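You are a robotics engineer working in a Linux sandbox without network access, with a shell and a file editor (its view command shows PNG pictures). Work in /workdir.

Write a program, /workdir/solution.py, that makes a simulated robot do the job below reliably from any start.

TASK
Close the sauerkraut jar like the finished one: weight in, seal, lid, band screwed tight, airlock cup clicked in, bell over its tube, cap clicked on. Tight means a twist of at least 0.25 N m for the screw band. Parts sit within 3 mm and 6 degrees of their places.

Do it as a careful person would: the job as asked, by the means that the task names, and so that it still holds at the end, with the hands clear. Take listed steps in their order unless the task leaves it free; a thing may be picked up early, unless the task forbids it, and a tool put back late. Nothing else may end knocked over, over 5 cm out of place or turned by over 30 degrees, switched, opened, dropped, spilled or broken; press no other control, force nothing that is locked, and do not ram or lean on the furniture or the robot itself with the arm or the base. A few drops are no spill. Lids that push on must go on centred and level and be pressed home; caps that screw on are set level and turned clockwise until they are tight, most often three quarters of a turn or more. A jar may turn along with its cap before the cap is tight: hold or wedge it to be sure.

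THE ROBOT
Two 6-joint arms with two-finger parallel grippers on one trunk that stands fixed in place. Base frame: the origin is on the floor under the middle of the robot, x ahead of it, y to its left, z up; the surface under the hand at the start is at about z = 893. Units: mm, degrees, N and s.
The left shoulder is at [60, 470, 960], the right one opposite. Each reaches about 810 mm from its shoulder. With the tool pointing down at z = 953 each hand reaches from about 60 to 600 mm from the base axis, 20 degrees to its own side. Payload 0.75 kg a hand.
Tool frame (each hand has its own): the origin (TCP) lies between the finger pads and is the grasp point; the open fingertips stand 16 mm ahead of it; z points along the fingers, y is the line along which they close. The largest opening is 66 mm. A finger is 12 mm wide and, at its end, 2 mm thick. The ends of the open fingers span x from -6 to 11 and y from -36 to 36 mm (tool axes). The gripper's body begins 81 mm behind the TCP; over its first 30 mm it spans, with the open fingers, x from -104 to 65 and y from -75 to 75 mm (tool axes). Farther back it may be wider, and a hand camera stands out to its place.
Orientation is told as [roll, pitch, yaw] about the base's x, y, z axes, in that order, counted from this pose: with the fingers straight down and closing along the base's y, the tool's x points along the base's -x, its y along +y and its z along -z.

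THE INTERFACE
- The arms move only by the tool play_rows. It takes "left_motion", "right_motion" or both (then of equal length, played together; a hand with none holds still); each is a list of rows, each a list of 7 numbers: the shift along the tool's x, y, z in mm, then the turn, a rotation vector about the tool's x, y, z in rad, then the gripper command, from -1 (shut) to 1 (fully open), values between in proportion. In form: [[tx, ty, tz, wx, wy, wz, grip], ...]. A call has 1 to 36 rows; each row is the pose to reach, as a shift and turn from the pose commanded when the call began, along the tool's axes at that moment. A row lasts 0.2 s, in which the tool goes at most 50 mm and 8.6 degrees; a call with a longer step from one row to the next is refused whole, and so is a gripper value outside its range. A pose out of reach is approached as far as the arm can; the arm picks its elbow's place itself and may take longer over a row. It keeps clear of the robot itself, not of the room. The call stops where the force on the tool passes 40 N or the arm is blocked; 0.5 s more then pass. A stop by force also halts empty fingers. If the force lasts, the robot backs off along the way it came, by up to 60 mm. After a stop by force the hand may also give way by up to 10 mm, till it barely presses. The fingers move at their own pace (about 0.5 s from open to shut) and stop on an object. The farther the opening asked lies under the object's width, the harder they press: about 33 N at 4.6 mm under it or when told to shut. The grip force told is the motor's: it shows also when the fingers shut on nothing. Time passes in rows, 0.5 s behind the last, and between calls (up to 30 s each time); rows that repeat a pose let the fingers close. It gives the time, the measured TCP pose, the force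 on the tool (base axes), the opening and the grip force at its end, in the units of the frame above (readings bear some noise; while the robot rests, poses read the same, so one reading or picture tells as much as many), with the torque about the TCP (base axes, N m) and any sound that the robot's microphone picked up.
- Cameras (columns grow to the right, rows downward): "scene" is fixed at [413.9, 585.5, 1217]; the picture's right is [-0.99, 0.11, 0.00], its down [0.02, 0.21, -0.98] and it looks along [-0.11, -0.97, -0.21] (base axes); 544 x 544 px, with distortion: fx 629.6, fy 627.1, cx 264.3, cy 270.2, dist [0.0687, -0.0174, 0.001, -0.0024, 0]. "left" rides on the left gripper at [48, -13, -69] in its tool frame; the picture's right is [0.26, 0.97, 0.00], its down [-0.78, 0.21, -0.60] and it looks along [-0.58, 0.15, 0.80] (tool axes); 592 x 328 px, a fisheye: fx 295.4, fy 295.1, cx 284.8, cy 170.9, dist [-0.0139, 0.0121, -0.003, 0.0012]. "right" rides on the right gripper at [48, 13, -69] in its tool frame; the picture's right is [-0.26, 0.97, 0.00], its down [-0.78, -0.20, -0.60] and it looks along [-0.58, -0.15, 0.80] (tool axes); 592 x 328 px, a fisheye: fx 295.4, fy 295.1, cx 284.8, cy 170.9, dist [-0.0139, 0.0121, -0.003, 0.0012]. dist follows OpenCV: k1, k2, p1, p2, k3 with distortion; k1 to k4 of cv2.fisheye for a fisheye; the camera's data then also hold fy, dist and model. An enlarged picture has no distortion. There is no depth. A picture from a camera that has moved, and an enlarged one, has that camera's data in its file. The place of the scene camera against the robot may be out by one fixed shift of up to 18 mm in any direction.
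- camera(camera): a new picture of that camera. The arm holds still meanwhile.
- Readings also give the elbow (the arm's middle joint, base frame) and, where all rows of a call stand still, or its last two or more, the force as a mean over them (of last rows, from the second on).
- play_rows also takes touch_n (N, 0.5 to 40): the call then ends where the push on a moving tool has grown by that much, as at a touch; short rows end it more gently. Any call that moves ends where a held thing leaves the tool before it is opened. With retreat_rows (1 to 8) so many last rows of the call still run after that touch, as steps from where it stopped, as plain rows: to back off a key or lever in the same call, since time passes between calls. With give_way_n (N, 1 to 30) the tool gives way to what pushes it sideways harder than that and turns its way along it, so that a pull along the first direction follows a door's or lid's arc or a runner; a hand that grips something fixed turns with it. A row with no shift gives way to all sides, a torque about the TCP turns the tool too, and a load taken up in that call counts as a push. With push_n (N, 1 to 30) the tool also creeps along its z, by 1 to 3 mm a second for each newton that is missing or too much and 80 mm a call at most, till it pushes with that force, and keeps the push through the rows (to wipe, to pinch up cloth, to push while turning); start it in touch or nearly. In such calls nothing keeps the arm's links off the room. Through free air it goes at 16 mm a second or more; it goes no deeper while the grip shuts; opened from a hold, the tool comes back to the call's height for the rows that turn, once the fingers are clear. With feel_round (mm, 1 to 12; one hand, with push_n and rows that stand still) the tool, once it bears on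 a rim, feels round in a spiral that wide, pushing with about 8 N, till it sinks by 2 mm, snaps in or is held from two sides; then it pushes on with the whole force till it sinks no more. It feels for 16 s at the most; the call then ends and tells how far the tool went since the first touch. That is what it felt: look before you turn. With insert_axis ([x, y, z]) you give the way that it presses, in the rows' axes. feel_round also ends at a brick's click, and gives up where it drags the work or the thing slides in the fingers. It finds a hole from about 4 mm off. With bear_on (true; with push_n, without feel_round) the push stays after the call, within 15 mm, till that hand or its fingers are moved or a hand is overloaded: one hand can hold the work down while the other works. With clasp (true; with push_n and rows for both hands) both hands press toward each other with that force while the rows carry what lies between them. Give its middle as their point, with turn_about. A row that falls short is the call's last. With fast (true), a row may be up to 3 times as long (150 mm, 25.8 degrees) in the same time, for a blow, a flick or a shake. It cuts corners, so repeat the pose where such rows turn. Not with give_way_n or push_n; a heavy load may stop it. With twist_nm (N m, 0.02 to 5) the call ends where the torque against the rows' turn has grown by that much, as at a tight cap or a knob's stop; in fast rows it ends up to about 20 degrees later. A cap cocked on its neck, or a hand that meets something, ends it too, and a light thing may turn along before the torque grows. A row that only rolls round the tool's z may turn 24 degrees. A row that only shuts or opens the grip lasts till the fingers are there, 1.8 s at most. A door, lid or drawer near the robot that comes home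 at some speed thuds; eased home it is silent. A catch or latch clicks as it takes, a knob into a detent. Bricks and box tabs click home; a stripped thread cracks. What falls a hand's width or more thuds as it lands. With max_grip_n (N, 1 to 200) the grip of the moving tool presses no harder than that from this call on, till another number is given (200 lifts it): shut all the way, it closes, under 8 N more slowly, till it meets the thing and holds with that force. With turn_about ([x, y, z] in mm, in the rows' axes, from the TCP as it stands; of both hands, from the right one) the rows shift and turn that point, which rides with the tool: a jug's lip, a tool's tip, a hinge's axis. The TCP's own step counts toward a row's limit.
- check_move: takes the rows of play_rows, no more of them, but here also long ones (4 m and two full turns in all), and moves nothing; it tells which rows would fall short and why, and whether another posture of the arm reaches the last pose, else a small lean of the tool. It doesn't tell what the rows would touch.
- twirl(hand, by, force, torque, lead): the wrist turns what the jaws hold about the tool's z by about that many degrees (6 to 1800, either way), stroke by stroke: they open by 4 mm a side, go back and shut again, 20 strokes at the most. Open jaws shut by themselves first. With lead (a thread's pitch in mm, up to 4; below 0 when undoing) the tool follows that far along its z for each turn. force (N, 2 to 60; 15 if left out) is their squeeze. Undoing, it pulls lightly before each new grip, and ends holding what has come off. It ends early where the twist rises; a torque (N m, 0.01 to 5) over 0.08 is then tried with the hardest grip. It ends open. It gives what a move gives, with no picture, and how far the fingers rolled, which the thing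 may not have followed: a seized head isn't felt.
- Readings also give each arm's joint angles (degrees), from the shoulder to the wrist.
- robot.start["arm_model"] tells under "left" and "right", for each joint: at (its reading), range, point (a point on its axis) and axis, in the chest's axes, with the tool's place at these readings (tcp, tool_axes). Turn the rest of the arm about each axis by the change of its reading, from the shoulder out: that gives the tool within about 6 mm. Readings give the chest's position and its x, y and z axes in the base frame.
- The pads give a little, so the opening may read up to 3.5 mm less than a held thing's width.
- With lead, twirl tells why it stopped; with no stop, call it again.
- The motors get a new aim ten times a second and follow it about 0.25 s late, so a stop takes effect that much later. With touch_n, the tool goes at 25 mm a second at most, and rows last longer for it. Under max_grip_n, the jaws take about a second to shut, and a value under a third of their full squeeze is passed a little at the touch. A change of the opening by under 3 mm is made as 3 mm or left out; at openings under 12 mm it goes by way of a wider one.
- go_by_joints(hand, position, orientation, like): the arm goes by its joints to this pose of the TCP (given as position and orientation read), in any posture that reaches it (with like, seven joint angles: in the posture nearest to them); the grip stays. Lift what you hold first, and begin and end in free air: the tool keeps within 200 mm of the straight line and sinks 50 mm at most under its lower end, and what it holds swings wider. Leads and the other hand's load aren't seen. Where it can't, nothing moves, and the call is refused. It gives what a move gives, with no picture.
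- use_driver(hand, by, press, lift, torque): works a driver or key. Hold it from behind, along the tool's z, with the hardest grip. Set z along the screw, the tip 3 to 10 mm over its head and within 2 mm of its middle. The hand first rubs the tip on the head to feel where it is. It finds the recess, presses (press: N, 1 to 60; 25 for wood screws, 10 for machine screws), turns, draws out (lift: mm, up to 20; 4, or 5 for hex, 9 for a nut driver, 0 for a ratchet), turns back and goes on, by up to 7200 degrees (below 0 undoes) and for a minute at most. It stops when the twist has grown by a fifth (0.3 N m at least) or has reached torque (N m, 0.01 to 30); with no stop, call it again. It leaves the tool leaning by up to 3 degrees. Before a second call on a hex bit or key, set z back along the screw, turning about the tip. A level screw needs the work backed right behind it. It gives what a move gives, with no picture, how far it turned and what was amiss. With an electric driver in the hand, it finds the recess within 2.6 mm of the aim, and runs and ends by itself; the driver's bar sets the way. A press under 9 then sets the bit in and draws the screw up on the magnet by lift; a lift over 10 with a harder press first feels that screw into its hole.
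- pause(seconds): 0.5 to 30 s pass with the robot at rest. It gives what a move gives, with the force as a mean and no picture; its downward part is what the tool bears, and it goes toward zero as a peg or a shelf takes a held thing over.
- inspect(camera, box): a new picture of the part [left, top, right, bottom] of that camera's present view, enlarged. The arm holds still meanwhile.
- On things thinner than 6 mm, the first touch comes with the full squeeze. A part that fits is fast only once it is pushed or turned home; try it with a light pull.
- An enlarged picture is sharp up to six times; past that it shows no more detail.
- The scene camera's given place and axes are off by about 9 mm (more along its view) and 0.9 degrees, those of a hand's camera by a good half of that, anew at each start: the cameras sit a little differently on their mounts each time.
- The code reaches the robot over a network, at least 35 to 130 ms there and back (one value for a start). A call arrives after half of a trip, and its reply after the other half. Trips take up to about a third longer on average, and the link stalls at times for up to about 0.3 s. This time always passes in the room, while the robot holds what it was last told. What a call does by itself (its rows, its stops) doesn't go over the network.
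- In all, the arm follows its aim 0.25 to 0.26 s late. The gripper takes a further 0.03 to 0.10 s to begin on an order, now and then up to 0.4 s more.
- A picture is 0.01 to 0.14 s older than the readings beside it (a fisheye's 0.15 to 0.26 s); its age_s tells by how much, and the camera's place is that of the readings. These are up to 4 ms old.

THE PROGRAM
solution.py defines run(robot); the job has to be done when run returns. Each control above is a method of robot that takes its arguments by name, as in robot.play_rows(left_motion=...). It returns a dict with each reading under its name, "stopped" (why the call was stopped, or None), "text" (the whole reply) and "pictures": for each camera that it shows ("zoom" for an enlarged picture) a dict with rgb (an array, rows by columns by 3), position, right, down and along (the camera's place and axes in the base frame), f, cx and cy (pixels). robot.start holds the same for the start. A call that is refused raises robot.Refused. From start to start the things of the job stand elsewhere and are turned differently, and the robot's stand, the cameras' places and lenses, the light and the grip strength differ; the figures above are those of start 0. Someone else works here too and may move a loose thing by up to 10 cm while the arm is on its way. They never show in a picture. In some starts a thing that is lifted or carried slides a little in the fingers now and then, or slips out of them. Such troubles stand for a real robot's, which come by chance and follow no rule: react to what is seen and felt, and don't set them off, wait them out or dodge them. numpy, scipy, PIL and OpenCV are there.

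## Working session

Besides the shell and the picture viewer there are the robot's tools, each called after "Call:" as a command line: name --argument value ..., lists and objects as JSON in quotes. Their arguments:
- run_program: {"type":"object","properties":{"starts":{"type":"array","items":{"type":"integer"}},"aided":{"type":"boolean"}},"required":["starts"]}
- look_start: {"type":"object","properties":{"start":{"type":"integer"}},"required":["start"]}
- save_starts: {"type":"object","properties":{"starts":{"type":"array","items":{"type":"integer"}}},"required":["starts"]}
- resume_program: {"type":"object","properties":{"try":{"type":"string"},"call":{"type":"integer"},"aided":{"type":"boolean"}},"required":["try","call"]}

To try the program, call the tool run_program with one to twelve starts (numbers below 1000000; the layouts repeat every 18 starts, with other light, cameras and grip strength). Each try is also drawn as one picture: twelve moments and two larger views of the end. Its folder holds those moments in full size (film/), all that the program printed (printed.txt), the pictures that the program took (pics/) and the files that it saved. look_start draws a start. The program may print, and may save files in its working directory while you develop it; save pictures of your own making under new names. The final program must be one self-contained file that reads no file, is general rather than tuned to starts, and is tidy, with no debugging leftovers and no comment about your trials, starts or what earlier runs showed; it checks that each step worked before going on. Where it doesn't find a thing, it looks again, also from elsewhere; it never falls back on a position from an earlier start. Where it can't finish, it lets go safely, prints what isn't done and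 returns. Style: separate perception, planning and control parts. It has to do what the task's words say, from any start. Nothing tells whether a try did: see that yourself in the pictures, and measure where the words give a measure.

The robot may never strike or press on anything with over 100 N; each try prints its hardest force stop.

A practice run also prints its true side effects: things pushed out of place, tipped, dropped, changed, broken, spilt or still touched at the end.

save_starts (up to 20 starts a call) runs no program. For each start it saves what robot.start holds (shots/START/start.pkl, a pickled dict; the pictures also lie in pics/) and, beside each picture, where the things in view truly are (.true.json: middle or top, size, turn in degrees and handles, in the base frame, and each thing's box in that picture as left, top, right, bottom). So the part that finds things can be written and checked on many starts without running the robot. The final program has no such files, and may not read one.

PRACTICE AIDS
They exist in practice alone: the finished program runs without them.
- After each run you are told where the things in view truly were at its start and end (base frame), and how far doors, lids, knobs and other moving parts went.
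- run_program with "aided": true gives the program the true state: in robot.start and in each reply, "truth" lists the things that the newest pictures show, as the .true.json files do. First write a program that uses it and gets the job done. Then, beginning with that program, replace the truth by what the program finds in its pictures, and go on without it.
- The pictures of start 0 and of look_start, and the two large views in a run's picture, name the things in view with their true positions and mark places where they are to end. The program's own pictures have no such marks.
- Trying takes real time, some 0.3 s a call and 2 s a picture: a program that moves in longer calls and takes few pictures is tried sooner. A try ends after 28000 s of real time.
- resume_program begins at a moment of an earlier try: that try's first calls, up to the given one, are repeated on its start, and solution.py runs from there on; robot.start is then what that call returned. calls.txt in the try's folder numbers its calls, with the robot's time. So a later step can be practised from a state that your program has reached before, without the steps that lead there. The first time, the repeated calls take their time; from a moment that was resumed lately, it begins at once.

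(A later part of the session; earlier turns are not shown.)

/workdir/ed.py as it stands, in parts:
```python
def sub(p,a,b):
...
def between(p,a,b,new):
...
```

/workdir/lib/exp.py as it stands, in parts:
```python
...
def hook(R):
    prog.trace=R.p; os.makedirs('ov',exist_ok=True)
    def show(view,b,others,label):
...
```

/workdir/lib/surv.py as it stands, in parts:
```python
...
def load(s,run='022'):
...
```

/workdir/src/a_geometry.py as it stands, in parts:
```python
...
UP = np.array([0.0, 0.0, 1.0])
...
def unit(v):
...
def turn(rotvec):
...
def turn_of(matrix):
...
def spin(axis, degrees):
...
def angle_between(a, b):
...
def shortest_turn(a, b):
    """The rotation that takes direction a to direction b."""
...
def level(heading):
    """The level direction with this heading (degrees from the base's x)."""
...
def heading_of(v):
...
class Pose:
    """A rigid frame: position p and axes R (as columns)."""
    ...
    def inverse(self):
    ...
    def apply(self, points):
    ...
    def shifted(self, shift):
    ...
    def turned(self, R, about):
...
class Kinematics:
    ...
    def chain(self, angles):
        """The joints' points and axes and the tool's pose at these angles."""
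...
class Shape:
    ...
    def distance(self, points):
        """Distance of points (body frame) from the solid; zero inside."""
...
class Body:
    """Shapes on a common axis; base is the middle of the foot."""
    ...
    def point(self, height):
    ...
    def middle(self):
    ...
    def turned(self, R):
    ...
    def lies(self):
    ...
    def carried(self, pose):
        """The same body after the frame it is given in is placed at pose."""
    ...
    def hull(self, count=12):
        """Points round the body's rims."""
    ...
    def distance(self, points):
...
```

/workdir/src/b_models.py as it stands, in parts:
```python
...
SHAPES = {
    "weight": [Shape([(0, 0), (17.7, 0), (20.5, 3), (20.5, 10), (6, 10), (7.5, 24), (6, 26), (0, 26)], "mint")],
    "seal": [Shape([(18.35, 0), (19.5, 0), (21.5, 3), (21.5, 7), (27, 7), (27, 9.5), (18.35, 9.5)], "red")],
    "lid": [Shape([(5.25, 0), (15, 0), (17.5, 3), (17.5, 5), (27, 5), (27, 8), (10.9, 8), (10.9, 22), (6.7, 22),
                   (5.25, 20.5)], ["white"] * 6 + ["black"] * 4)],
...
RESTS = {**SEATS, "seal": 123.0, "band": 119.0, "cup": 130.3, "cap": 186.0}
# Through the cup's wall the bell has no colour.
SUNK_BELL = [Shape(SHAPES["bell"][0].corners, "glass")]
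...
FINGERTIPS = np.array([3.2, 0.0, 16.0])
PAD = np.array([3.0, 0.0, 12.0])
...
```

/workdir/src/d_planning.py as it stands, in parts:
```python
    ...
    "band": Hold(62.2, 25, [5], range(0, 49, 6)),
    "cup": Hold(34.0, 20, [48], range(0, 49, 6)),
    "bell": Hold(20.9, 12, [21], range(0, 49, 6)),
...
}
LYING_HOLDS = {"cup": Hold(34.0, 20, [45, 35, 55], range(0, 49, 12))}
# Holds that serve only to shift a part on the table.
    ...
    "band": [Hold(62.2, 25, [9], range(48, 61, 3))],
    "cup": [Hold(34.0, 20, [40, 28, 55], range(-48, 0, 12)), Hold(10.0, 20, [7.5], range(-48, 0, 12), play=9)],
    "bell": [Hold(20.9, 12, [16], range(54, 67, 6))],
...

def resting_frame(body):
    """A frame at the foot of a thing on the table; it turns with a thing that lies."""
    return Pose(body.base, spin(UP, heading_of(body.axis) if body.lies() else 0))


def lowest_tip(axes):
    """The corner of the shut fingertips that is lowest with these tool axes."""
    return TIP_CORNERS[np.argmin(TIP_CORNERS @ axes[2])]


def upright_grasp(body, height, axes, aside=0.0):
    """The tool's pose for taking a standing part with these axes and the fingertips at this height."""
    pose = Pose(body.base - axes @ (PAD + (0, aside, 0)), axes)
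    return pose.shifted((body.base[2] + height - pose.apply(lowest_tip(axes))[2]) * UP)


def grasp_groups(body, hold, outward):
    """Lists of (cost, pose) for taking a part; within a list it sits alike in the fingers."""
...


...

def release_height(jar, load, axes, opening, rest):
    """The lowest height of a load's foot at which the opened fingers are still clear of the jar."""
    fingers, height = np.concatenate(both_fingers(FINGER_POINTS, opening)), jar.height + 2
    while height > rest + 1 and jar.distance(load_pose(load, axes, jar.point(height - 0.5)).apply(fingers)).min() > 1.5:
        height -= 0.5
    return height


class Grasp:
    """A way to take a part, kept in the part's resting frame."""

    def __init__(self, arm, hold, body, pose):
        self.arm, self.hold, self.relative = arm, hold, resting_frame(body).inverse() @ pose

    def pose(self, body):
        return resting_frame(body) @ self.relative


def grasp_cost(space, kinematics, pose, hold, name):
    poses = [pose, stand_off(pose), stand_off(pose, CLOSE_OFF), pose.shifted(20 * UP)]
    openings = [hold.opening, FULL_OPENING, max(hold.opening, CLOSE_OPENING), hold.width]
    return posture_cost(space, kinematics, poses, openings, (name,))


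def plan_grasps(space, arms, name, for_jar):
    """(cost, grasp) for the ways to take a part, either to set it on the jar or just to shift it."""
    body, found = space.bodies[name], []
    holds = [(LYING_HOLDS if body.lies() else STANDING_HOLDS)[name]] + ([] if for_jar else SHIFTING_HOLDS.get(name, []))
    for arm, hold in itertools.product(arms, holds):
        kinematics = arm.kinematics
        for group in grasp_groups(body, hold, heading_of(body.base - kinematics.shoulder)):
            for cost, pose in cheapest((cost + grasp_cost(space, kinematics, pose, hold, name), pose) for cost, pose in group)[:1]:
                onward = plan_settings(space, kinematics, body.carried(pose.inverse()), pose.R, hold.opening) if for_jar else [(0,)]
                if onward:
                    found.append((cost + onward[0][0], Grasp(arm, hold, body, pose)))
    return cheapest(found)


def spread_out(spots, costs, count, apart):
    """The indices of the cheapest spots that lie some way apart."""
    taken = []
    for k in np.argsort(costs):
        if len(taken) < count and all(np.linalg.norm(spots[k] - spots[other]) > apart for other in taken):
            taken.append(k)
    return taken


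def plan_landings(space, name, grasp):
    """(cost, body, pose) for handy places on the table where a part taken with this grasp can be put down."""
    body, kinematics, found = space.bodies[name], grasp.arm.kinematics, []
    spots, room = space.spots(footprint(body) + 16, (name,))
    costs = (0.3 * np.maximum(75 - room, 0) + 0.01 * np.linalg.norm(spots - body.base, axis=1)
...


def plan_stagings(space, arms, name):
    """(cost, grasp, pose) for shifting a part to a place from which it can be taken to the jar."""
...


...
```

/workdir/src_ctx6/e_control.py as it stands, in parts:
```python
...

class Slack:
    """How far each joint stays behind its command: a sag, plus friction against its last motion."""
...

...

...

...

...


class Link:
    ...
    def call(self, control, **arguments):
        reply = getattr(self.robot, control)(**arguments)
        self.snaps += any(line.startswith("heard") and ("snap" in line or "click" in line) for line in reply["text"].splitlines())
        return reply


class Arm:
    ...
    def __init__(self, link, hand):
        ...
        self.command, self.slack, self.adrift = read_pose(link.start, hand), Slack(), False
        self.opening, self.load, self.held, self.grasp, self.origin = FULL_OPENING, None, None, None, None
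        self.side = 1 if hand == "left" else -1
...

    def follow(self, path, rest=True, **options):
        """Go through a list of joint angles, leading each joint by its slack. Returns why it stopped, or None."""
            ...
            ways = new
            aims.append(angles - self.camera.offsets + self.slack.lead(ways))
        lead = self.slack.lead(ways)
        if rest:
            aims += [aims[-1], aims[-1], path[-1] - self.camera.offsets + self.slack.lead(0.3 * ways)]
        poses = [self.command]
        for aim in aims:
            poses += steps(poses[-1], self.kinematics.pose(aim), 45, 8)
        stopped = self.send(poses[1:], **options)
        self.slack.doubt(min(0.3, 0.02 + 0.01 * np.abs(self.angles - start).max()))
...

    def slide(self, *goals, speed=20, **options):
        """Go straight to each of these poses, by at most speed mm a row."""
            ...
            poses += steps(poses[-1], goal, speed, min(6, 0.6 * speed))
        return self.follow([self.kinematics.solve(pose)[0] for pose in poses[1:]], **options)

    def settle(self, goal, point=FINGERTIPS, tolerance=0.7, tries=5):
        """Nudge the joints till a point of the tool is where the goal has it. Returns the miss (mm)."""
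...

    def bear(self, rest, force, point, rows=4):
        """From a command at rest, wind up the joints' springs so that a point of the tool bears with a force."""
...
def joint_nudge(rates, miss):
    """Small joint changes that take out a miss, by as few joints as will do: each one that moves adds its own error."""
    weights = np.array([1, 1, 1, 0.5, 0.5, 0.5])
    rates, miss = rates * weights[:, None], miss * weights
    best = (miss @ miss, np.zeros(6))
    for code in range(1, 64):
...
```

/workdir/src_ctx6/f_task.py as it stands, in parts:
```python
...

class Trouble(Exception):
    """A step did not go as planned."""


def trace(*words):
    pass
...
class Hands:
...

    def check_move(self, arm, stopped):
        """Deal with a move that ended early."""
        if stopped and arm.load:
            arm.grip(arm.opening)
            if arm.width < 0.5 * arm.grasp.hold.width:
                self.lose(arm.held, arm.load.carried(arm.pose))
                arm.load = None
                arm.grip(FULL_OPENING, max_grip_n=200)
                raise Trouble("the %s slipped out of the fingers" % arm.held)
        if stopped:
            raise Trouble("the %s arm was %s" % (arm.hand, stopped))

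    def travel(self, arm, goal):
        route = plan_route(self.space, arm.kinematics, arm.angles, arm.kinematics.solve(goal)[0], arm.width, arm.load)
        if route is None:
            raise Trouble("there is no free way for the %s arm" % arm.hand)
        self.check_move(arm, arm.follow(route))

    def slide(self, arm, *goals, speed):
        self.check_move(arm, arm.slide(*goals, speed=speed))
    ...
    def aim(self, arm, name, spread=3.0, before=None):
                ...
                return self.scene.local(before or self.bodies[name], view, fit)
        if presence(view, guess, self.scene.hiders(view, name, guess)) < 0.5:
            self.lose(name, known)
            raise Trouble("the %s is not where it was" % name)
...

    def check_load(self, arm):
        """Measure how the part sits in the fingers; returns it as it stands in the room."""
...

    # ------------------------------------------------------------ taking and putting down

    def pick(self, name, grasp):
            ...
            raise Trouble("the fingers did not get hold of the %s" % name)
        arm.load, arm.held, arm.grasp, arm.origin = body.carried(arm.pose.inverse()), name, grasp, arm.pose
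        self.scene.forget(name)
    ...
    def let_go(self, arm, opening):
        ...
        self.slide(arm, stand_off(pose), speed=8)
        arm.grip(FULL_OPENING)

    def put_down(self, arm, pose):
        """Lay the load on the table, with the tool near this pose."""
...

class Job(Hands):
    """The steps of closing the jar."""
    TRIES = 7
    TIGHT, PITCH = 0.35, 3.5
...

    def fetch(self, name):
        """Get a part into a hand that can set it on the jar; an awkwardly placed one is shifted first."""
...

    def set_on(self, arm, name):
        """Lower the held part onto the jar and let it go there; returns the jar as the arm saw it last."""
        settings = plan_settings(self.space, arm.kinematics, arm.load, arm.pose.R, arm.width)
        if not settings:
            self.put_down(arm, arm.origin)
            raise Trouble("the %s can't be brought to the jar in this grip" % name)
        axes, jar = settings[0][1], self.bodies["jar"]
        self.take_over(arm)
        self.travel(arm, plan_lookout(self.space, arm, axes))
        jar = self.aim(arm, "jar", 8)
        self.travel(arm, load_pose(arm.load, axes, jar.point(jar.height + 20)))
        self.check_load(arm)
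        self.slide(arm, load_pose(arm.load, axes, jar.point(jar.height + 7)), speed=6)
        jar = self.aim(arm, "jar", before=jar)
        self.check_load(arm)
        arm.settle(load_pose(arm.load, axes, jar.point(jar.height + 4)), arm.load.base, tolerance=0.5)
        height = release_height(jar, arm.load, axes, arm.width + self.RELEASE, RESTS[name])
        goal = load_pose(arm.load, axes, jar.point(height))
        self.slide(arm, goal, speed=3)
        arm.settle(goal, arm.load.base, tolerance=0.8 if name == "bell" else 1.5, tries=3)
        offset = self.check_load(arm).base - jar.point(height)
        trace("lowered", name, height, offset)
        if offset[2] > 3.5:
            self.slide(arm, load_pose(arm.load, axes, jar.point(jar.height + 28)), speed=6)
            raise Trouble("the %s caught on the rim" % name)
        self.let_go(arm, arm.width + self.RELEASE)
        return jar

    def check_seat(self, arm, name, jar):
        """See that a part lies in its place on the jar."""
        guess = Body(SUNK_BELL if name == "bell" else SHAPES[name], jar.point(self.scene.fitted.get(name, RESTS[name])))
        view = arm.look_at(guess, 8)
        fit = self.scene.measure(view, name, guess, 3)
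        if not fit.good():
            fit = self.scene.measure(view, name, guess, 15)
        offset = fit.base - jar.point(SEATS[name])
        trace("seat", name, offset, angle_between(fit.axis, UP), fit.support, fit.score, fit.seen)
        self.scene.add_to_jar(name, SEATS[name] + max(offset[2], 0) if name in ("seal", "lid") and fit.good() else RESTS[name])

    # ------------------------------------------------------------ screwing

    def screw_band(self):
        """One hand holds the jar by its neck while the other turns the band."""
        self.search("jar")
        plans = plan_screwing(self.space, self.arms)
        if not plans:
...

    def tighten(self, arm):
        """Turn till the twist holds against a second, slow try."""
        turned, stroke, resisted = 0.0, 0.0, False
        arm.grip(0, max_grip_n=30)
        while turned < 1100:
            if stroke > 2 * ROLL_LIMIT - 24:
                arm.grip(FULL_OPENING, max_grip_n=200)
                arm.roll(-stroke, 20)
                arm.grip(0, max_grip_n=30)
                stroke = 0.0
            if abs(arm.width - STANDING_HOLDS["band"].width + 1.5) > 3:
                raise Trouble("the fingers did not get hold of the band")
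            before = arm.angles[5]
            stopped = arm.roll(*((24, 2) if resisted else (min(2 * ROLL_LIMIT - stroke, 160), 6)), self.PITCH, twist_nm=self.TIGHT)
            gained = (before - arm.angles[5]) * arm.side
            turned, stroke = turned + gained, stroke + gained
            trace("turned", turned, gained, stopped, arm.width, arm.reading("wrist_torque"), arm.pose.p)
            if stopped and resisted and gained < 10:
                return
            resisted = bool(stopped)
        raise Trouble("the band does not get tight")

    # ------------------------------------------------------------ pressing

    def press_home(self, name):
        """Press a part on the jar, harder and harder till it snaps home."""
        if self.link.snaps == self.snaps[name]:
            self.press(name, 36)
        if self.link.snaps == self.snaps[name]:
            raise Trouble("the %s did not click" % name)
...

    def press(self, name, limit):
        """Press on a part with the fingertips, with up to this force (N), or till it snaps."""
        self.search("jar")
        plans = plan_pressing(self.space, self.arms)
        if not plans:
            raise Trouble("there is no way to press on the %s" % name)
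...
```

View /workdir/start0/pics/000_scene.png

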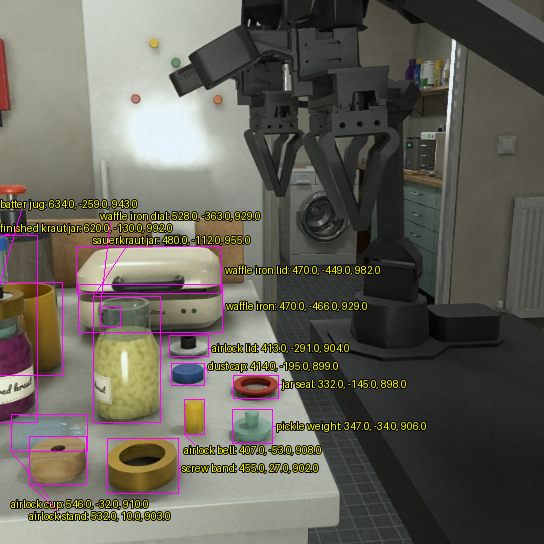

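```bash
cd /workdir; cat solution.py; cat > /tmp/e2.py <<'EOT'
import sys; sys.path.insert(0,'/workdir')
from ed import *
A,B,C,D,E,F='a_geometry.py','b_models.py','c_perception.py','d_planning.py','e_control.py','f_task.py'
# ---------------- planning
sub(D,'"cup": Hold(34.0, 20, [48], range(0, 49, 6)),','"cup": Hold(34.0, 12, [48], range(0, 49, 6)),')
sub(D,'LYING_HOLDS = {"cup": Hold(34.0, 20,','LYING_HOLDS = {"cup": Hold(34.0, 12,')
sub(D,'"cup": [Hold(34.0, 20, [40','"cup": [Hold(34.0, 12, [40')
between(D,'def resting_frame(body):','def lowest_tip(','''def resting_frame(body):
    """A frame at the foot of a thing at rest; it turns with a thing that lies and tilts with one that stands askew."""
    return Pose(body.base, spin(UP, heading_of(body.axis)) if body.lies() else shortest_turn(UP, body.axis))


def at_rest(body, table):
    """A body as it settles on the table under where it is."""
    axis, height = (unit(body.axis * (1, 1, 0)), body.radius) if body.lies() else (UP, body.height / 2)
    return Body(body.shapes, np.r_[body.middle()[:2], table + height] - body.height / 2 * axis, axis)


''')
between(D,'def upright_grasp(','def grasp_groups(','''def upright_grasp(body, height, axes, aside=0.0):
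    """The tool's pose for taking a standing part with these axes and the fingertips at this height."""
    pose = Pose(-axes @ (PAD + (0, aside, 0)), axes)
    return resting_frame(body) @ pose.shifted((height - pose.apply(lowest_tip(axes))[2]) * UP)


''')
between(D,'def release_height(','class Grasp:','''def release_height(jar, load, axes, opening, rest):
    """The lowest height of a load's foot at which the opened fingers are still clear of the jar."""
    fingers, height = np.concatenate(both_fingers(FINGER_POINTS, opening)), jar.height + 2
    while height > rest + 1 and jar.distance(load_pose(load, axes, jar.point(height - 0.5)).apply(fingers)).min() > 1.5:
        height -= 0.5
    return height


# Ways onto the jar, as steps: the shift toward the part's low edge, its height over the jar's top, and its tilt.
STRAIGHT_IN = ((0, 4, 0),)
# The cap has next to no play. Its low edge is hooked over the cup's rim, which centres it as it swings level.
HOOKED_IN = ((6, 3, 14), (6, 1, 14), (-2.5, 0, 12), (-2.5, -3, 6), (-1, -6, 1))


def plan_entries(space, arm, axes, jar, height):
    """(cost, poses) for the ways that lead the load from just over the jar down to a height."""
    found, hooked = [], arm.held == "cap"
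    for side in (1, -1)[:1 + hooked]:
        hinge, poses = side * unit(axes[:, 1] * (1, 1, 0)), []
        for shift, over, tilt in (*(HOOKED_IN if hooked else STRAIGHT_IN), (0, height - jar.height, 0)):
            foot = jar.point(jar.height + over) + shift * np.cross(hinge, UP)
            poses.append(load_pose(arm.load, axes, foot).turned(spin(hinge, tilt), foot))
        found.append((posture_cost(space, arm.kinematics, [poses[0], poses[-1]], arm.width, ("jar",), arm.load), poses))
    return cheapest(found)


def seated(name, fit, jar):
    """Whether a part, as seen, lies in its place on the jar, or will once it is pressed or screwed down."""
    offset = fit.base - jar.point(RESTS[name])
    return (fit.good(0.55) and fit.tilt() < (12 if name in SNUG else 7) and np.hypot(*offset[:2]) < 4.5
            and -9 < offset[2] < 4.5 + 2 * (name in SNUG))


''')
sub(D,'''        self.arm, self.hold, self.relative = arm, hold, resting_frame(body).inverse() @ pose
''','''        self.arm, self.hold, self.body, self.relative = arm, hold, body, resting_frame(body).inverse() @ pose
''')
between(D,'def grasp_cost(','def spread_out(','''def grasp_cost(space, kinematics, pose, hold, name):
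    poses, target = [pose, stand_off(pose), stand_off(pose, CLOSE_OFF), pose.shifted(20 * UP)], (name,)
    openings = [hold.opening, FULL_OPENING, max(hold.opening, CLOSE_OPENING), hold.width]
    if pose.p[2] > space.scene.table + 80:
        fingers, target = pose.apply(np.concatenate(both_fingers(FINGER_POINTS, hold.opening))), (name, "jar")
        if space.bodies["jar"].distance(fingers).min() < 0.5:
            return np.inf
    return posture_cost(space, kinematics, poses, openings, target)


def onward_cost(space, arm, load, axes, opening):
    """The cost of setting a load on the jar. The tilt of a clear one can't be told if the camera sees it end-on."""
    slant = angle_between(load.axis, load.middle() - arm.camera.mount.p)
    end_on = max(45 - min(slant, 180 - slant), 0) * load.shapes[0].clear
    return next((cost + 0.8 * end_on for cost, _ in plan_settings(space, arm.kinematics, load, axes, opening)), np.inf)


def plan_grasps(space, arms, name, for_jar):
    """(cost, grasp) for the ways to take a part, either to set it on the jar or just to shift it."""
    body, found = space.bodies[name], []
    holds = [(LYING_HOLDS if body.lies() else STANDING_HOLDS)[name]] + ([] if for_jar else SHIFTING_HOLDS.get(name, []))
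    for arm, hold in itertools.product(arms, holds):
        kinematics = arm.kinematics
        for group in grasp_groups(body, hold, heading_of(body.base - kinematics.shoulder)):
            for cost, pose in cheapest((cost + grasp_cost(space, kinematics, pose, hold, name), pose) for cost, pose in group)[:1]:
                if for_jar:
                    cost += onward_cost(space, arm, body.carried(pose.inverse()), pose.R, hold.opening)
                found.append((cost, Grasp(arm, hold, body, pose)))
    return cheapest(found)


''')
sub(D,'''    body, kinematics, found = space.bodies[name], grasp.arm.kinematics, []
''','''    body, kinematics, found = at_rest(grasp.body, space.scene.table), grasp.arm.kinematics, []
''')
sub(D,'def plan_stagings(','''def plan_rest(space, arm, pose):
    """The tool's pose near this one that has the load just over the table, as level as the arm can hold it there."""
    held, table = arm.load.carried(pose), space.scene.table
    righting = turn_of(shortest_turn(held.axis, at_rest(held, table).axis))
    for share in (1, 0.7, 0.4, 0):
        rest = pose.turned(turn(share * righting), held.middle())
        rest = rest.shifted((table + 0.5 - arm.load.carried(rest).hull(24)[:, 2].min()) * UP)
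        if np.isfinite(posture_cost(space, arm.kinematics, [rest], arm.width, (arm.held,))):
            break
    return rest


def plan_stagings(''')
sub(B,'''# Through the cup's wall''','''# Parts that fit so closely that they may have to be pushed down.
SNUG = ("seal", "lid")
# Through the cup's wall''')
# ---------------- control
sub(E,'''class Slack:''','''class Trouble(Exception):
    """A step did not go as planned."""


class Slack:''')
sub(F,'''class Trouble(Exception):
    """A step did not go as planned."""


''','')
sub(E,'''        reply = getattr(self.robot, control)(**arguments)
''','''        try:
            reply = getattr(self.robot, control)(**arguments)
        except self.robot.Refused as refusal:
            raise Trouble("the robot refused a call: %s" % refusal) from refusal
''')
sub(E,'''self.held, self.grasp, self.origin = FULL_OPENING, None, None, None, None''','''self.held, self.grasp = FULL_OPENING, None, None, None''')
sub(E,'''    def follow(self, path, rest=True, **options):''','''    def follow(self, path, urge=0.0):''')
sub(E,'''            aims.append(angles - self.camera.offsets + self.slack.lead(ways))
        lead = self.slack.lead(ways)
        if rest:
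            aims += [aims[-1], aims[-1], path[-1] - self.camera.offsets + self.slack.lead(0.3 * ways)]
''','''            aims.append(angles - self.camera.offsets + self.slack.lead(ways) + urge)
        lead = self.slack.lead(ways) + urge
        aims += [aims[-1], aims[-1], path[-1] - self.camera.offsets + self.slack.lead(0.3 * ways)]
''')
sub(E,'stopped = self.send(poses[1:], **options)','stopped = self.send(poses[1:])')
sub(E,'def slide(self, *goals, speed=20, **options):','def slide(self, *goals, speed):')
sub(E,'for pose in poses[1:]], **options)','for pose in poses[1:]])')
between(E,'    def settle(','    def bear(','''    def settle(self, goal, point=FINGERTIPS, tolerance=0.7, tries=5, height=1.0):
        """Nudge the joints till a point of the tool is where the goal has it. Returns the miss (mm).

        A miss in height counts by the given share. A joint that sticks is urged on harder each time."""
        weights, urge = np.array([1, 1, height, 0.5, 0.5, 0.5]), np.zeros(6)
        for attempt in range(tries + 1):
            pose, before = self.pose, self.angles
            miss = weights * np.r_[goal.apply(point) - pose.apply(point), np.degrees(turn_of(goal.R @ pose.R.T))]
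            if attempt == tries or np.linalg.norm(miss[:3]) < tolerance and np.linalg.norm(miss[3:]) < 0.75:
                return float(np.linalg.norm(miss[:3]))
            change = joint_nudge(weights[:, None] * self.kinematics.rates(before, point), miss)
            urge *= urge * change > 0
            self.follow([before + change], urge)
            stuck = (self.angles - before) * np.sign(change) < 0.06
            urge = np.clip(stuck * (urge + np.clip(change, -0.35, 0.35)), -0.7, 0.7)

''')
sub(E,'''    weights = np.array([1, 1, 1, 0.5, 0.5, 0.5])
    rates, miss = rates * weights[:, None], miss * weights
''','')
# ---------------- task
between(F,'    def check_move(','    def travel(','''    def check_move(self, arm, stopped):
        """Deal with a move that ended early."""
        if stopped and arm.load:
            arm.grip(arm.opening)
            self.check_grip(arm)
        if stopped:
            raise Trouble("the %s arm was %s" % (arm.hand, stopped))

    def check_grip(self, arm):
        """If the load is gone from the fingers, it has to be looked for under them, on the jar or on the table."""
        if arm.width < 0.5 * arm.grasp.hold.width:
            fallen, arm.load = arm.load.carried(arm.pose), None
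            self.lose(arm.held, fallen)
            if "jar" in self.bodies and np.hypot(*(fallen.base - self.bodies["jar"].base)[:2]) < 40:
                self.scene.add_to_jar(arm.held, RESTS[arm.held])
            arm.grip(FULL_OPENING, max_grip_n=200)
            raise Trouble("the %s slipped out of the fingers" % arm.held)

''')
sub(F,'''        if presence(view, guess, self.scene.hiders(view, name, guess)) < 0.5:
''','''        view = arm.look_round()
        trace("presence", name, presence(view, known, self.scene.hiders(view, name, known)))
        if presence(view, known, self.scene.hiders(view, name, known)) < 0.45:
''')
between(F,'    def check_load(','    # ------------------------------------------------------------ taking and putting','''    def check_load(self, arm, trust=0.0):
        """Measure how the part sits in the fingers; True if it has shifted there."""
        self.check_grip(arm)
        view = arm.look_at(arm.load.carried(arm.pose), 8)
        guess, fit = arm.load.carried(view.tool), find_load(view, trust)
        trace("load", arm.held, view.tool.R.T @ (fit.middle() - guess.middle()), "turned", angle_between(fit.axis, guess.axis),
              "sup", fit.support, fit.score, fit.seen, "w", arm.width)
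        if fit.good():
            arm.load = fit.carried(view.tool.inverse())
        return fit.good() and apart(fit, guess)

''')
between(F,'''        arm.load, arm.held, arm.grasp, arm.origin =''','''class Job(Hands):''','''        arm.load, arm.held, arm.grasp = body.carried(arm.pose.inverse()), name, grasp
        self.scene.forget(name)
        self.slide(arm, arm.pose.shifted((35 if self.scene.perched(body) else 20) * UP), speed=8)
        self.check_load(arm, trust=0.5)

    def let_go(self, arm, opening):
        """Open the fingers a little, draw back, and open them fully."""
        pose, arm.load = arm.pose, None
        arm.grip(min(opening, FULL_OPENING))
        self.slide(arm, stand_off(pose), speed=8)
        arm.grip(FULL_OPENING, max_grip_n=200)

    def put_down(self, arm, pose):
        """Lay the load on the table, with the tool near this pose."""
        self.travel(arm, plan_rest(self.space, arm, pose).shifted(20 * UP))
        self.check_load(arm)
        rest = plan_rest(self.space, arm, pose)
        self.slide(arm, rest, speed=5)
        arm.settle(rest, arm.load.middle(), tolerance=1.0, tries=2)
        self.bodies[arm.held] = at_rest(arm.load.carried(rest), self.scene.table)
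        self.let_go(arm, arm.grasp.hold.opening)

    def set_aside(self, arm):
        """Put the load, if there is one, down at a free place."""
        if arm.load:
            landings = plan_landings(self.space, arm.held, arm.grasp)
            self.put_down(arm, landings[0][2] if landings else arm.grasp.pose(arm.grasp.body))


''')
between(F,'''    TRIES = 7''','''    def fetch(self, name):''','''    TRIES = 8
    TIGHT, PITCH = 0.35, 3.5
    RELEASE = 8.0

    def __init__(self, robot):
        super().__init__(robot)
        self.snaps, self.settings, self.screwed = {}, 0, 0.0

    def run(self, first=0, last=99):
        """Do the steps in turn; returns the names of those that are not done."""
        steps = [("survey of the table", self.survey), ("weight in", self.put_on, "weight"),
                 ("seal on", self.push_in, "seal"), ("lid on", self.push_in, "lid"),
                 ("band screwed tight", self.screw_on), ("cup clicked in", self.click_on, "cup"),
                 ("bell over the tube", self.put_on, "bell"), ("cap clicked on", self.click_on, "cap")]
        for k, step in list(enumerate(steps))[first:last]:
            if not self.persist(*step):
                return [title for title, *_ in steps[k:]]
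            milestone(self, k + 1)
        return []

    def persist(self, title, step, *arguments):
        """Try a step till it works; a picture or a plan that makes no sense counts as a failed try."""
        for _ in range(self.TRIES):
            try:
                step(*arguments)
                return True
            except (Trouble, ArithmeticError, LookupError, ValueError, cv2.error) as trouble:
                trace("caught", trouble)
                print("%s: %s" % (title, trouble))
        return False

    def clear_away(self):
        """Put down whatever is held and take both hands out of the way."""
        for arm in sorted(self.arms, key=lambda arm: arm.load is None):
            self.persist("putting down", self.set_aside, arm)
            self.persist("parking", self.park, arm)

    # ------------------------------------------------------------ setting parts on

    def put_on(self, name):
        """Set a part on the jar, unless it is there already, and see that it lies in its place."""
        self.search("jar")
        sights = self.sights_of_jar()
        if name not in self.scene.fitted:
            arm = next((arm for arm in self.arms if arm.load), None) or self.fetch(name)
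            self.snaps[name] = self.link.snaps
            sights = itertools.chain([(arm, self.set_on(arm, name))], sights)
        self.check_seat(name, sights)

    def push_in(self, name):
        """Set a snug part on, and push it down if it has not dropped into its seat by itself."""
        self.put_on(name)
        if self.scene.fitted[name] > SEATS[name] + 1.5:
            self.check_seat(name, itertools.chain([self.press(name, 20)], self.sights_of_jar()))
        if self.scene.fitted[name] > SEATS[name] + 2.5:
            raise Trouble("the %s does not go down" % name)

    def click_on(self, name):
        """Set a part on and press it, harder and harder till it snaps home."""
        if name not in self.scene.fitted or self.link.snaps == self.snaps.setdefault(name, self.link.snaps):
            self.put_on(name)
        if self.link.snaps == self.snaps[name]:
            self.press(name, 36)
        if self.link.snaps == self.snaps[name]:
            raise Trouble("the %s did not click" % name)
        self.scene.add_to_jar(name, SEATS[name])

''')
between(F,'''    def set_on(self, arm, name):''','''    def screw_band(self):''','''    def set_on(self, arm, name):
        """Lower the held part onto the jar and let it go there; returns the jar as the arm saw it last."""
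        settings = plan_settings(self.space, arm.kinematics, arm.load, arm.pose.R, arm.width)
        if not settings:
            self.set_aside(arm)
            raise Trouble("the %s can't be brought to the jar in this grip" % name)
        axes = settings[0][1]
        self.take_over(arm)
        self.travel(arm, plan_lookout(self.space, arm, axes))
        jar = self.aim(arm, "jar", 8)
        self.travel(arm, load_pose(arm.load, axes, jar.point(jar.height + 20)))
        self.check_load(arm)
        self.slide(arm, load_pose(arm.load, axes, jar.point(jar.height + 8)), speed=6)
        jar = self.aim(arm, "jar", before=jar)
        height, way = self.line_up(arm, axes, jar)
        self.slide(arm, *way, speed=3)
        arm.settle(way[-1], arm.load.base, tolerance=0.8 if name == "bell" else 1.5, tries=3)
        self.check_load(arm)
        held = arm.load.carried(arm.pose)
        offset = held.base - jar.point(height)
        trace("lowered", name, height, offset, held.tilt())
        if offset[2] > 3.5 or np.hypot(*offset[:2]) > (2.5 if name == "bell" else 5) or held.tilt() > 7:
            self.slide(arm, arm.pose.shifted((jar.point(jar.height + 28) - held.base)[2] * UP), speed=6)
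            raise Trouble("the %s did not go straight down" % name)
        if height <= RESTS[name] + 1:
            self.slide(arm, arm.pose.shifted((jar.point(RESTS[name] - 2.5) - held.base)[2] * UP), speed=2)
        self.scene.add_to_jar(name, RESTS[name])
        self.let_go(arm, arm.width + self.RELEASE)
        return jar

    def line_up(self, arm, axes, jar):
        """Bring the load to the start of its way onto the jar; returns the height where that ends, and its poses."""
        self.settings += 1
        for _ in range(4):
            height = release_height(jar, arm.load, axes, arm.width + self.RELEASE, RESTS[arm.held])
            entries = plan_entries(self.space, arm, axes, jar, height)
            if not entries:
                break
            first, *way = entries[self.settings % len(entries) if entries[-1][0] < entries[0][0] + 12 else 0][1]
            self.slide(arm, first, speed=4)
            arm.settle(first, arm.load.base, tolerance=0.5, height=1.0 if len(way) > 1 else 0.3)
            trace("lined up", arm.held, arm.pose.apply(arm.load.base) - first.apply(arm.load.base), [cost for cost, _ in entries], self.settings)
            if not self.check_load(arm):
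                return height, way
        self.slide(arm, arm.pose.shifted(20 * UP), speed=6)
        raise Trouble("the %s has shifted in the fingers" % arm.held)

    def sights_of_jar(self):
        """Go to places that overlook the jar's top; at each, yield the arm and the jar as that sees it."""
        jar = self.bodies["jar"]
        for arm, pose in plan_overlooks(self.space, self.arms, jar.point(jar.height - 10))[:2]:
            self.take_over(arm)
            self.travel(arm, pose)
            yield arm, self.aim(arm, "jar", 8)

    def check_seat(self, name, sights):
        """See that a part lies in its place on the jar. If no sight shows that, it counts as a loose thing again."""
        scene, best = self.scene, Fit(SHAPES[name], self.bodies["jar"].base)
        for arm, jar in sights:
            fit = scene.find_on_jar(arm.look_at(Body(SHAPES[name], jar.point(scene.fitted[name] + 2)), 10), name, jar)
            trace("seat", name, fit.base - jar.point(SEATS[name]), fit.tilt(), fit.support, fit.score, fit.seen)
            if seated(name, fit, jar):
                if name in SNUG:
                    scene.add_to_jar(name, max((fit.base - jar.base)[2], SEATS[name]))
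                return
            best = max(best, fit, key=lambda entry: entry.score)
        scene.take_from_jar(name)
        if best.good(0.55):
            self.bodies[name] = Body(SHAPES[name], best.base, best.axis)
        else:
            self.lose(name, self.bodies["jar"])
        raise Trouble("the %s does not lie in its place" % name)

    # ------------------------------------------------------------ screwing

''')
sub(F,'''    def screw_band(self):
        """One hand holds the jar by its neck while the other turns the band."""
        self.search("jar")
''','''    def screw_on(self):
        """Set the band on. Then one hand holds the jar by its neck while the other turns the band."""
        if self.screwed < 90:
            self.put_on("band")
        self.search("jar")
''')
between(F,'''    def tighten(self, arm):''','''    def press(self, name, limit):''','''    def tighten(self, arm):
        """Turn till the twist holds against a second, slow try."""
        stroke, resisted, limit = 0.0, False, self.screwed + 1100
        arm.grip(0, max_grip_n=30)
        while self.screwed < limit:
            if stroke > 2 * ROLL_LIMIT - 24:
                arm.grip(FULL_OPENING, max_grip_n=200)
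                arm.roll(-stroke, 20)
                arm.grip(0, max_grip_n=30)
                stroke = 0.0
            if abs(arm.width - STANDING_HOLDS["band"].width + 1.5) > 3:
                raise Trouble("the fingers did not get hold of the band")
            before = arm.angles[5]
            stopped = arm.roll(*((24, 2) if resisted else (min(2 * ROLL_LIMIT - stroke, 160), 6)), self.PITCH, twist_nm=self.TIGHT)
            gained = (before - arm.angles[5]) * arm.side
            self.screwed, stroke = self.screwed + gained, stroke + gained
            trace("turned", self.screwed, gained, stopped, arm.width, arm.reading("wrist_torque"), arm.pose.p)
            if stopped and resisted and gained < 10:
                break
            resisted = bool(stopped)
        if self.screwed < 200:
            arm.roll(-stroke - 10, 6, self.PITCH)
        if not 200 <= self.screwed < limit:
            self.screwed = 0.0
            raise Trouble("the band does not follow its thread")

    # ------------------------------------------------------------ pressing

''')
sub(F,'''"""Press on a part with the fingertips, with up to this force (N), or till it snaps."""
        self.search("jar")
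''','''"""Press on a part with the fingertips, with up to this force (N), or till it snaps.

        Returns the arm and the jar as that saw it."""
''')
sub(F,'''        arm.grip(FULL_OPENING)
        self.check_seat(arm, name, jar)
''','''        arm.grip(FULL_OPENING)
        return arm, jar
''')
EOT
python3 /tmp/e2.py && python3 - <<'EOT'
import re
p='/workdir/lib/exp.py'; s=open(p).read()
s=s.replace("    prog.trace=R.p; os.makedirs","    def trace(*a):\n        if a[0]!='caught': R.p(*a)\n        elif not isinstance(a[1],Trouble): R.p(traceback.format_exc())\n    prog.trace=trace; os.makedirs")
open(p,'w').write(s)
EOT
./dev.sh && python3 -m pyflakes lib/prog.py 2>&1 | head; time python3 t_plan.py $(seq 0 17)
```

```text
import numpy as np,pickle
def run(robot):
    def T(tag):
        r=robot.camera(camera='right'); d={t['name']:t for t in r['truth']}
        b=d['screw band']; print(tag,b['centre'],b['foot_top_z'],b['tilt'],b['yaw'],d['sauerkraut jar']['centre'][:2]); return b['tilt']
    def rows(dz,g,n=2,**k): return robot.play_rows(right_motion=[[dz*.53,0,dz*.85,0,0,0,g]]*n,**k)
    rows(6,-1)
    if T('held')>5: return
    for k in range(6):
        rows(0,1)
        if T('open')>5: return
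        rows(0,-1,max_grip_n=25); rows(-14,-1); T('  up'); rows(7,-1); rows(7-0.5*k,-1); T('  down')
python3.13: No module named pyflakes
0 weight:R5/l18 seal:R4/l18 lid:R9/l24 band:R10/l24 SCREW:R48 mv128 l90 h14 cup:-[R34/l29f w34] press l12 bell:R21/l48 cap:R10/l30 12s
1 weight:L9/l30 seal:R7/l24 lid:R9/l30 band:L9/l30 SCREW:L33 mv82 l90 h14 cup:L11/l29f press l15 bell:R15/l48 cap:R12/l42 14s
2 weight:L6/l18 seal:L8/l30 lid:-[R72/l60 w22] band:L6/l18 SCREW:L37 mv43 l90 h14 cup:L3/l0 press l15 bell:L11/l30 cap:L20/l42 11s
3 weight:L3/l12 seal:L2/l6 lid:L6/l24 band:L5/l18 SCREW:L19 mv0 l90 h0 cup:-[L12/l25 w10] press l18 bell:L14/l42 cap:L16/l42 12s
4 weight:L5/l12 seal:L3/l12 lid:L9/l30 band:L5/l18 SCREW:L32 mv40 l90 h14 cup:-[L51/l39 w34] press l15 bell:L8/l24 cap:R41/l48[R19/l24 w40] 14s
5 weight:R9/l36 seal:L9/l30 lid:L10/l36 band:L11/l36 SCREW:L35 mv105 l90 h14 cup:-[L18/l39 w10] press l15 bell:R18/l48 cap:R14/l48 13s
6 weight:R6/l18 seal:R8/l18 lid:R4/l18 band:-[NONE] SCREW:R33 mv47 l90 h14 cup:R20/l24 press l15 bell:R10/l24 cap:R10/l24 9s
7 weight:L10/l30 seal:L4/l18 lid:L5/l18 band:L7/l24 SCREW:L37 mv46 l90 h14 cup:L24/l24 press l15 bell:L7/l24 cap:L8/l18 11s
8 weight:L4/l18 seal:L14/l42 lid:L5/l18 band:L6/l18 SCREW:L35 mv52 l90 h14 cup:L28/l24 press l15 bell:L7/l24 cap:L13/l42 9s
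9 weight:L5/l18 seal:L10/l30 lid:L6/l18 band:L7/l24 SCREW:L36 mv57 l90 h14 cup:L20/l24 press l15 bell:L6/l24 cap:L26/l48 10s
10 weight:L4/l18 seal:R10/l30 lid:L12/l36 band:R9/l30 SCREW:L32 mv42 l90 h14 cup:L4/l14f press l15 bell:L10/l30 cap:L11/l24 9s
11 weight:L4/l18 seal:L4/l12 lid:L4/l18 band:L4/l18 SCREW:L31 mv35 l90 h14 cup:-[L43/l20f w10] press l15 bell:L9/l30 cap:L21/l48 13s
12 weight:L9/l30 seal:L8/l30 lid:R11/l36 band:L10/l30 SCREW:L34 mv95 l90 h14 cup:L7/l25f press l15 bell:L16/l48 cap:R14/l48 12s
13 weight:L18/l30 seal:L11/l30 lid:L4/l12 band:L5/l18 SCREW:L23 mv0 l90 h0 cup:L7/l29f press l18 bell:L6/l24 cap:L44/l48[R21/l30 w40] 11s
14 weight:L6/l12 seal:L3/l12 lid:L16/l36 band:L4/l18 SCREW:L29 mv27 l90 h14 cup:R51/l39[L20/l39f w10] press l15 bell:L6/l24 cap:L19/l42 14s
15 weight:R16/l30 seal:R5/l18 lid:R7/l24 band:R7/l24 SCREW:L59 mv241 l90 h55 cup:R4/l14f press l15 bell:R11/l36 cap:R11/l36 10s
16 weight:L10/l30 seal:L8/l30 lid:R17/l36 band:L11/l36 SCREW:R36 mv113 l90 h14 cup:L3/l36f press l15 bell:R17/l48 cap:R10/l18 10s
17 weight:R12/l36 seal:L6/l24 lid:R11/l36 band:L20/l48 SCREW:R36 mv121 l90 h14 cup:L3/l12f press l18 bell:-[R69/l60 w21] cap:L16/l48 12s
real	3m44.408s
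user	3m35.345s
sys	0m5.842s
```

Call:
run_program --starts '[3,8,9,10]' --aided true

```text
start 3: the program ran to its end; ended at 698 s after 457 calls; force stops 0; side effects: none; picture: runs/038_start3/film.png
truly, at the start (base frame, mm): sauerkraut jar middle [422.0, 113.0, 955.0], turned -100.0 degrees; pickle weight middle [326.0, 250.0, 906.0], turned -129.0 degrees; jar seal middle [331.0, 138.0, 898.0], turned -113.0 degrees; airlock lid middle [383.0, -54.0, 904.0], turned -52.0 degrees; airlock bell middle [478.0, -59.0, 908.0], turned 94.0 degrees; screw band middle [441.0, 209.0, 902.0], turned -158.0 degrees; airlock cup middle [660.0, 183.0, 910.0], turned -98.0 degrees; dust cap middle [427.0, 27.0, 899.0], turned 156.0 degrees; waffle iron lid middle [470.0, -248.0, 982.0], turned to -0.0 degrees (shut 0.0, open 100.0); waffle iron dial middle [528.0, -162.0, 929.0], turned to 0.0 degrees (shut 0.0, open 90.0); airlock stand middle [532.0, 210.0, 903.0], turned -180.0 degrees; waffle iron middle [470.0, -265.0, 929.0], turned -180.0 degrees; finished kraut jar middle [620.0, 70.0, 992.0], turned -135.0 degrees; batter jug middle [634.0, -59.0, 943.0], turned 110.0 degrees
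truly, at the end (base frame, mm): sauerkraut jar middle [424.0, 115.0, 955.0], turned -107.0 degrees; pickle weight middle [423.0, 115.0, 996.0], turned -141.0 degrees; jar seal middle [424.0, 115.0, 1016.0], turned -112.0 degrees; airlock lid middle [423.0, 115.0, 1026.0], turned -44.0 degrees; airlock bell middle [425.0, 116.0, 1061.0], turned 73.0 degrees; screw band middle [424.0, 115.0, 1016.0], turned -95.0 degrees; airlock cup middle [423.0, 115.0, 1055.0], turned 137.0 degrees; dust cap middle [423.0, 115.0, 1084.0], turned 87.0 degrees; waffle iron lid middle [470.0, -248.0, 982.0], turned to -0.0 degrees (shut 0.0, open 100.0); waffle iron middle [470.0, -265.0, 929.0], turned -180.0 degrees; airlock stand middle [532.0, 210.0, 903.0], turned -180.0 degrees
truly, parts that move: waffle iron lid turns from 0 (shut) to 100 (open) degrees: -0 at the start, -0 to -0 on the way, -0 at the end; waffle iron dial turns from 0 (shut) to 90 (open) degrees: 0 at the start, 0 to 0 on the way, 0 at the end; top baking drawer slides from 0 (shut) to 392 (open) mm: 0 at the start, 0 to 0 on the way, 0 at the end; vacuum pump knob slides from 0 (shut) to 26 (open) mm: -0 at the start, -0 to -0 on the way, -0 at the end; vacuum canister lid turns from 0 (shut) to 102 (open) degrees: -0 at the start, -0 to -0 on the way, -0 at the end; vacuum release button slides from 0 (shut) to 3 (open) mm: -0 at the start, -0 to -0 on the way, -0 at the end; coffee mill crank turns from 0 (shut) to 360 (open) degrees: -0 at the start, -0 to -0 on the way, -0 at the end; second baking drawer slides from 0 (shut) to 392 (open) mm: 0 at the start, 0 to 0 on the way, 0 at the end
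undone []

start 8: the program ran to its end; ended at 814 s after 528 calls; force stops 0; side effects: none; picture: runs/038_start8/film.png
truly, at the start (base frame, mm): sauerkraut jar middle [462.0, 98.0, 955.0], turned -111.0 degrees; pickle weight middle [331.0, 27.0, 906.0], turned 158.0 degrees; jar seal middle [444.0, -102.0, 898.0], turned -26.0 degrees; airlock lid middle [331.0, 162.0, 904.0], turned -12.0 degrees; airlock bell middle [348.0, 222.0, 908.0], turned -174.0 degrees; screw band middle [438.0, 212.0, 902.0], turned -171.0 degrees; airlock cup middle [599.0, 170.0, 910.0], turned -178.0 degrees; dust cap middle [681.0, 175.0, 899.0], turned -132.0 degrees; waffle iron lid middle [470.0, -248.0, 982.0], turned to -0.0 degrees (shut 0.0, open 100.0); airlock stand middle [532.0, 210.0, 903.0], turned -180.0 degrees; waffle iron middle [470.0, -265.0, 929.0], turned -180.0 degrees; finished kraut jar middle [620.0, 70.0, 992.0], turned -135.0 degrees; vacuum pump knob middle [700.0, -340.0, 1099.0], slid to -0.0 (shut 0.0, open 26.0); vacuum canister lid middle [700.0, -333.0, 1042.0], turned to -0.0 degrees (shut 0.0, open 102.0); waffle iron dial middle [528.0, -162.0, 929.0], turned to 0.0 degrees (shut 0.0, open 90.0)
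truly, at the end (base frame, mm): sauerkraut jar middle [387.0, 122.0, 955.0], turned -102.0 degrees; pickle weight middle [387.0, 120.0, 996.0], turned -176.0 degrees; airlock lid middle [386.0, 122.0, 1026.0], turned 11.0 degrees; airlock bell middle [386.0, 124.0, 1061.0], turned -63.0 degrees; screw band middle [387.0, 122.0, 1016.0], turned -12.0 degrees; airlock cup middle [386.0, 122.0, 1055.0], turned 123.0 degrees; dust cap middle [386.0, 122.0, 1084.0], turned -158.0 degrees; waffle iron lid middle [470.0, -248.0, 982.0], turned to -0.0 degrees (shut 0.0, open 100.0); waffle iron middle [470.0, -265.0, 929.0], turned -180.0 degrees; airlock stand middle [532.0, 210.0, 903.0], turned -180.0 degrees; waffle iron dial middle [528.0, -162.0, 929.0], turned to 0.0 degrees (shut 0.0, open 90.0)
truly, parts that move: waffle iron lid turns from 0 (shut) to 100 (open) degrees: -0 at the start, -0 to -0 on the way, -0 at the end; vacuum pump knob slides from 0 (shut) to 26 (open) mm: -0 at the start, -0 to -0 on the way, -0 at the end; vacuum canister lid turns from 0 (shut) to 102 (open) degrees: -0 at the start, -0 to -0 on the way, -0 at the end; waffle iron dial turns from 0 (shut) to 90 (open) degrees: 0 at the start, 0 to 0 on the way, 0 at the end; top baking drawer slides from 0 (shut) to 392 (open) mm: 0 at the start, 0 to 0 on the way, 0 at the end; coffee mill crank turns from 0 (shut) to 360 (open) degrees: -0 at the start, -0 to -0 on the way, -0 at the end; vacuum release button slides from 0 (shut) to 3 (open) mm: -0 at the start, -0 to -0 on the way, -0 at the end; second baking drawer slides from 0 (shut) to 392 (open) mm: 0 at the start, 0 to 0 on the way, 0 at the end
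undone []

start 9: the program ran to its end; ended at 710 s after 460 calls; force stops 0; side effects: none; picture: runs/038_start9/film.png
truly, at the start (base frame, mm): sauerkraut jar middle [468.0, 99.0, 955.0], turned -130.0 degrees; pickle weight middle [340.0, 225.0, 906.0], turned 132.0 degrees; jar seal middle [413.0, -94.0, 898.0], turned -167.0 degrees; airlock lid middle [361.0, 27.0, 904.0], turned 37.0 degrees; airlock bell middle [327.0, -95.0, 908.0], turned 168.0 degrees; screw band middle [434.0, 218.0, 902.0], turned 137.0 degrees; airlock cup middle [652.0, 174.0, 910.0], turned -31.0 degrees; dust cap middle [458.0, 9.0, 899.0], turned -173.0 degrees; waffle iron lid middle [470.0, -248.0, 982.0], turned to -0.0 degrees (shut 0.0, open 100.0); waffle iron dial middle [528.0, -162.0, 929.0], turned to 0.0 degrees (shut 0.0, open 90.0); waffle iron middle [470.0, -265.0, 929.0], turned -180.0 degrees; airlock stand middle [532.0, 210.0, 903.0], turned -180.0 degrees; finished kraut jar middle [620.0, 70.0, 992.0], turned -135.0 degrees; batter jug middle [634.0, -59.0, 943.0], turned 110.0 degrees
truly, at the end (base frame, mm): sauerkraut jar middle [416.0, 114.0, 955.0], turned -128.0 degrees; pickle weight middle [417.0, 114.0, 996.0], turned 128.0 degrees; airlock lid middle [416.0, 114.0, 1026.0], turned 49.0 degrees; airlock bell middle [416.0, 113.0, 1061.0], turned -172.0 degrees; screw band middle [416.0, 114.0, 1016.0], turned -57.0 degrees; airlock cup middle [416.0, 114.0, 1055.0], turned 134.0 degrees; dust cap middle [416.0, 114.0, 1084.0], turned 146.0 degrees; waffle iron lid middle [470.0, -248.0, 982.0], turned to -0.0 degrees (shut 0.0, open 100.0); waffle iron middle [470.0, -265.0, 929.0], turned -180.0 degrees;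 airlock stand middle [532.0, 210.0, 903.0], turned -180.0 degrees
truly, parts that move: waffle iron lid turns from 0 (shut) to 100 (open) degrees: -0 at the start, -0 to -0 on the way, -0 at the end; waffle iron dial turns from 0 (shut) to 90 (open) degrees: 0 at the start, 0 to 0 on the way, 0 at the end; top baking drawer slides from 0 (shut) to 392 (open) mm: 0 at the start, 0 to 0 on the way, 0 at the end; vacuum pump knob slides from 0 (shut) to 26 (open) mm: -0 at the start, -0 to -0 on the way, -0 at the end; vacuum canister lid turns from 0 (shut) to 102 (open) degrees: -0 at the start, -0 to -0 on the way, -0 at the end; vacuum release button slides from 0 (shut) to 3 (open) mm: -0 at the start, -0 to -0 on the way, -0 at the end; coffee mill crank turns from 0 (shut) to 360 (open) degrees: -0 at the start, -0 to -0 on the way, -0 at the end; second baking drawer slides from 0 (shut) to 392 (open) mm: 0 at the start, 0 to 0 on the way, 0 at the end
undone []

start 10: the program ran to its end; ended at 749 s after 496 calls; force stops 0; side effects: none; picture: runs/038_start10/film.png
truly, at the start (base frame, mm): sauerkraut jar middle [380.0, 34.0, 955.0], turned -81.0 degrees; pickle weight middle [312.0, 118.0, 906.0], turned -121.0 degrees; jar seal middle [496.0, -176.0, 898.0], turned 155.0 degrees; airlock lid middle [617.0, 68.0, 904.0], turned -172.0 degrees; airlock bell middle [333.0, -102.0, 908.0], turned -73.0 degrees; screw band middle [497.0, -29.0, 902.0], turned 111.0 degrees; airlock cup middle [400.0, 126.0, 910.0], turned 97.0 degrees; dust cap middle [594.0, 140.0, 899.0], turned 171.0 degrees; waffle iron lid middle [470.0, -348.0, 982.0], turned to -0.0 degrees (shut 0.0, open 100.0); airlock stand middle [532.0, 110.0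, 903.0], turned -180.0 degrees; waffle iron dial middle [528.0, -262.0, 929.0], turned to 0.0 degrees (shut 0.0, open 90.0); waffle iron middle [470.0, -365.0, 929.0], turned -180.0 degrees; finished kraut jar middle [620.0, -30.0, 992.0], turned -135.0 degrees; batter jug middle [634.0, -159.0, 943.0], turned 110.0 degrees
truly, at the end (base frame, mm): sauerkraut jar middle [337.0, 55.0, 955.0], turned -73.0 degrees; pickle weight middle [337.0, 53.0, 996.0], turned -115.0 degrees; jar seal middle [337.0, 55.0, 1016.0], turned -100.0 degrees; airlock lid middle [336.0, 55.0, 1026.0], turned 178.0 degrees; airlock bell middle [335.0, 56.0, 1061.0], turned -94.0 degrees; screw band middle [337.0, 55.0, 1016.0], turned -63.0 degrees; airlock cup middle [336.0, 55.0, 1055.0], turned 80.0 degrees; dust cap middle [336.0, 55.0, 1084.0], turned 112.0 degrees; waffle iron lid middle [470.0, -348.0, 982.0], turned to -0.0 degrees (shut 0.0, open 100.0); waffle iron middle [470.0, -365.0, 929.0], turned -180.0 degrees; waffle iron dial middle [528.0, -262.0, 929.0], turned to 0.0 degrees (shut 0.0, open 90.0)
truly, parts that move: waffle iron lid turns from 0 (shut) to 100 (open) degrees: -0 at the start, -0 to -0 on the way, -0 at the end; waffle iron dial turns from 0 (shut) to 90 (open) degrees: 0 at the start, 0 to 0 on the way, 0 at the end; top baking drawer slides from 0 (shut) to 392 (open) mm: 0 at the start, 0 to 0 on the way, 0 at the end; vacuum pump knob slides from 0 (shut) to 26 (open) mm: -0 at the start, -0 to -0 on the way, -0 at the end; vacuum canister lid turns from 0 (shut) to 102 (open) degrees: -0 at the start, -0 to -0 on the way, -0 at the end; coffee mill crank turns from 0 (shut) to 360 (open) degrees: -0 at the start, -0 to -0 on the way, -0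 at the end; vacuum release button slides from 0 (shut) to 3 (open) mm: -0 at the start, -0 to -0 on the way, -0 at the end; second baking drawer slides from 0 (shut) to 392 (open) mm: 0 at the start, 0 to 0 on the way, 0 at the end
undone []
```

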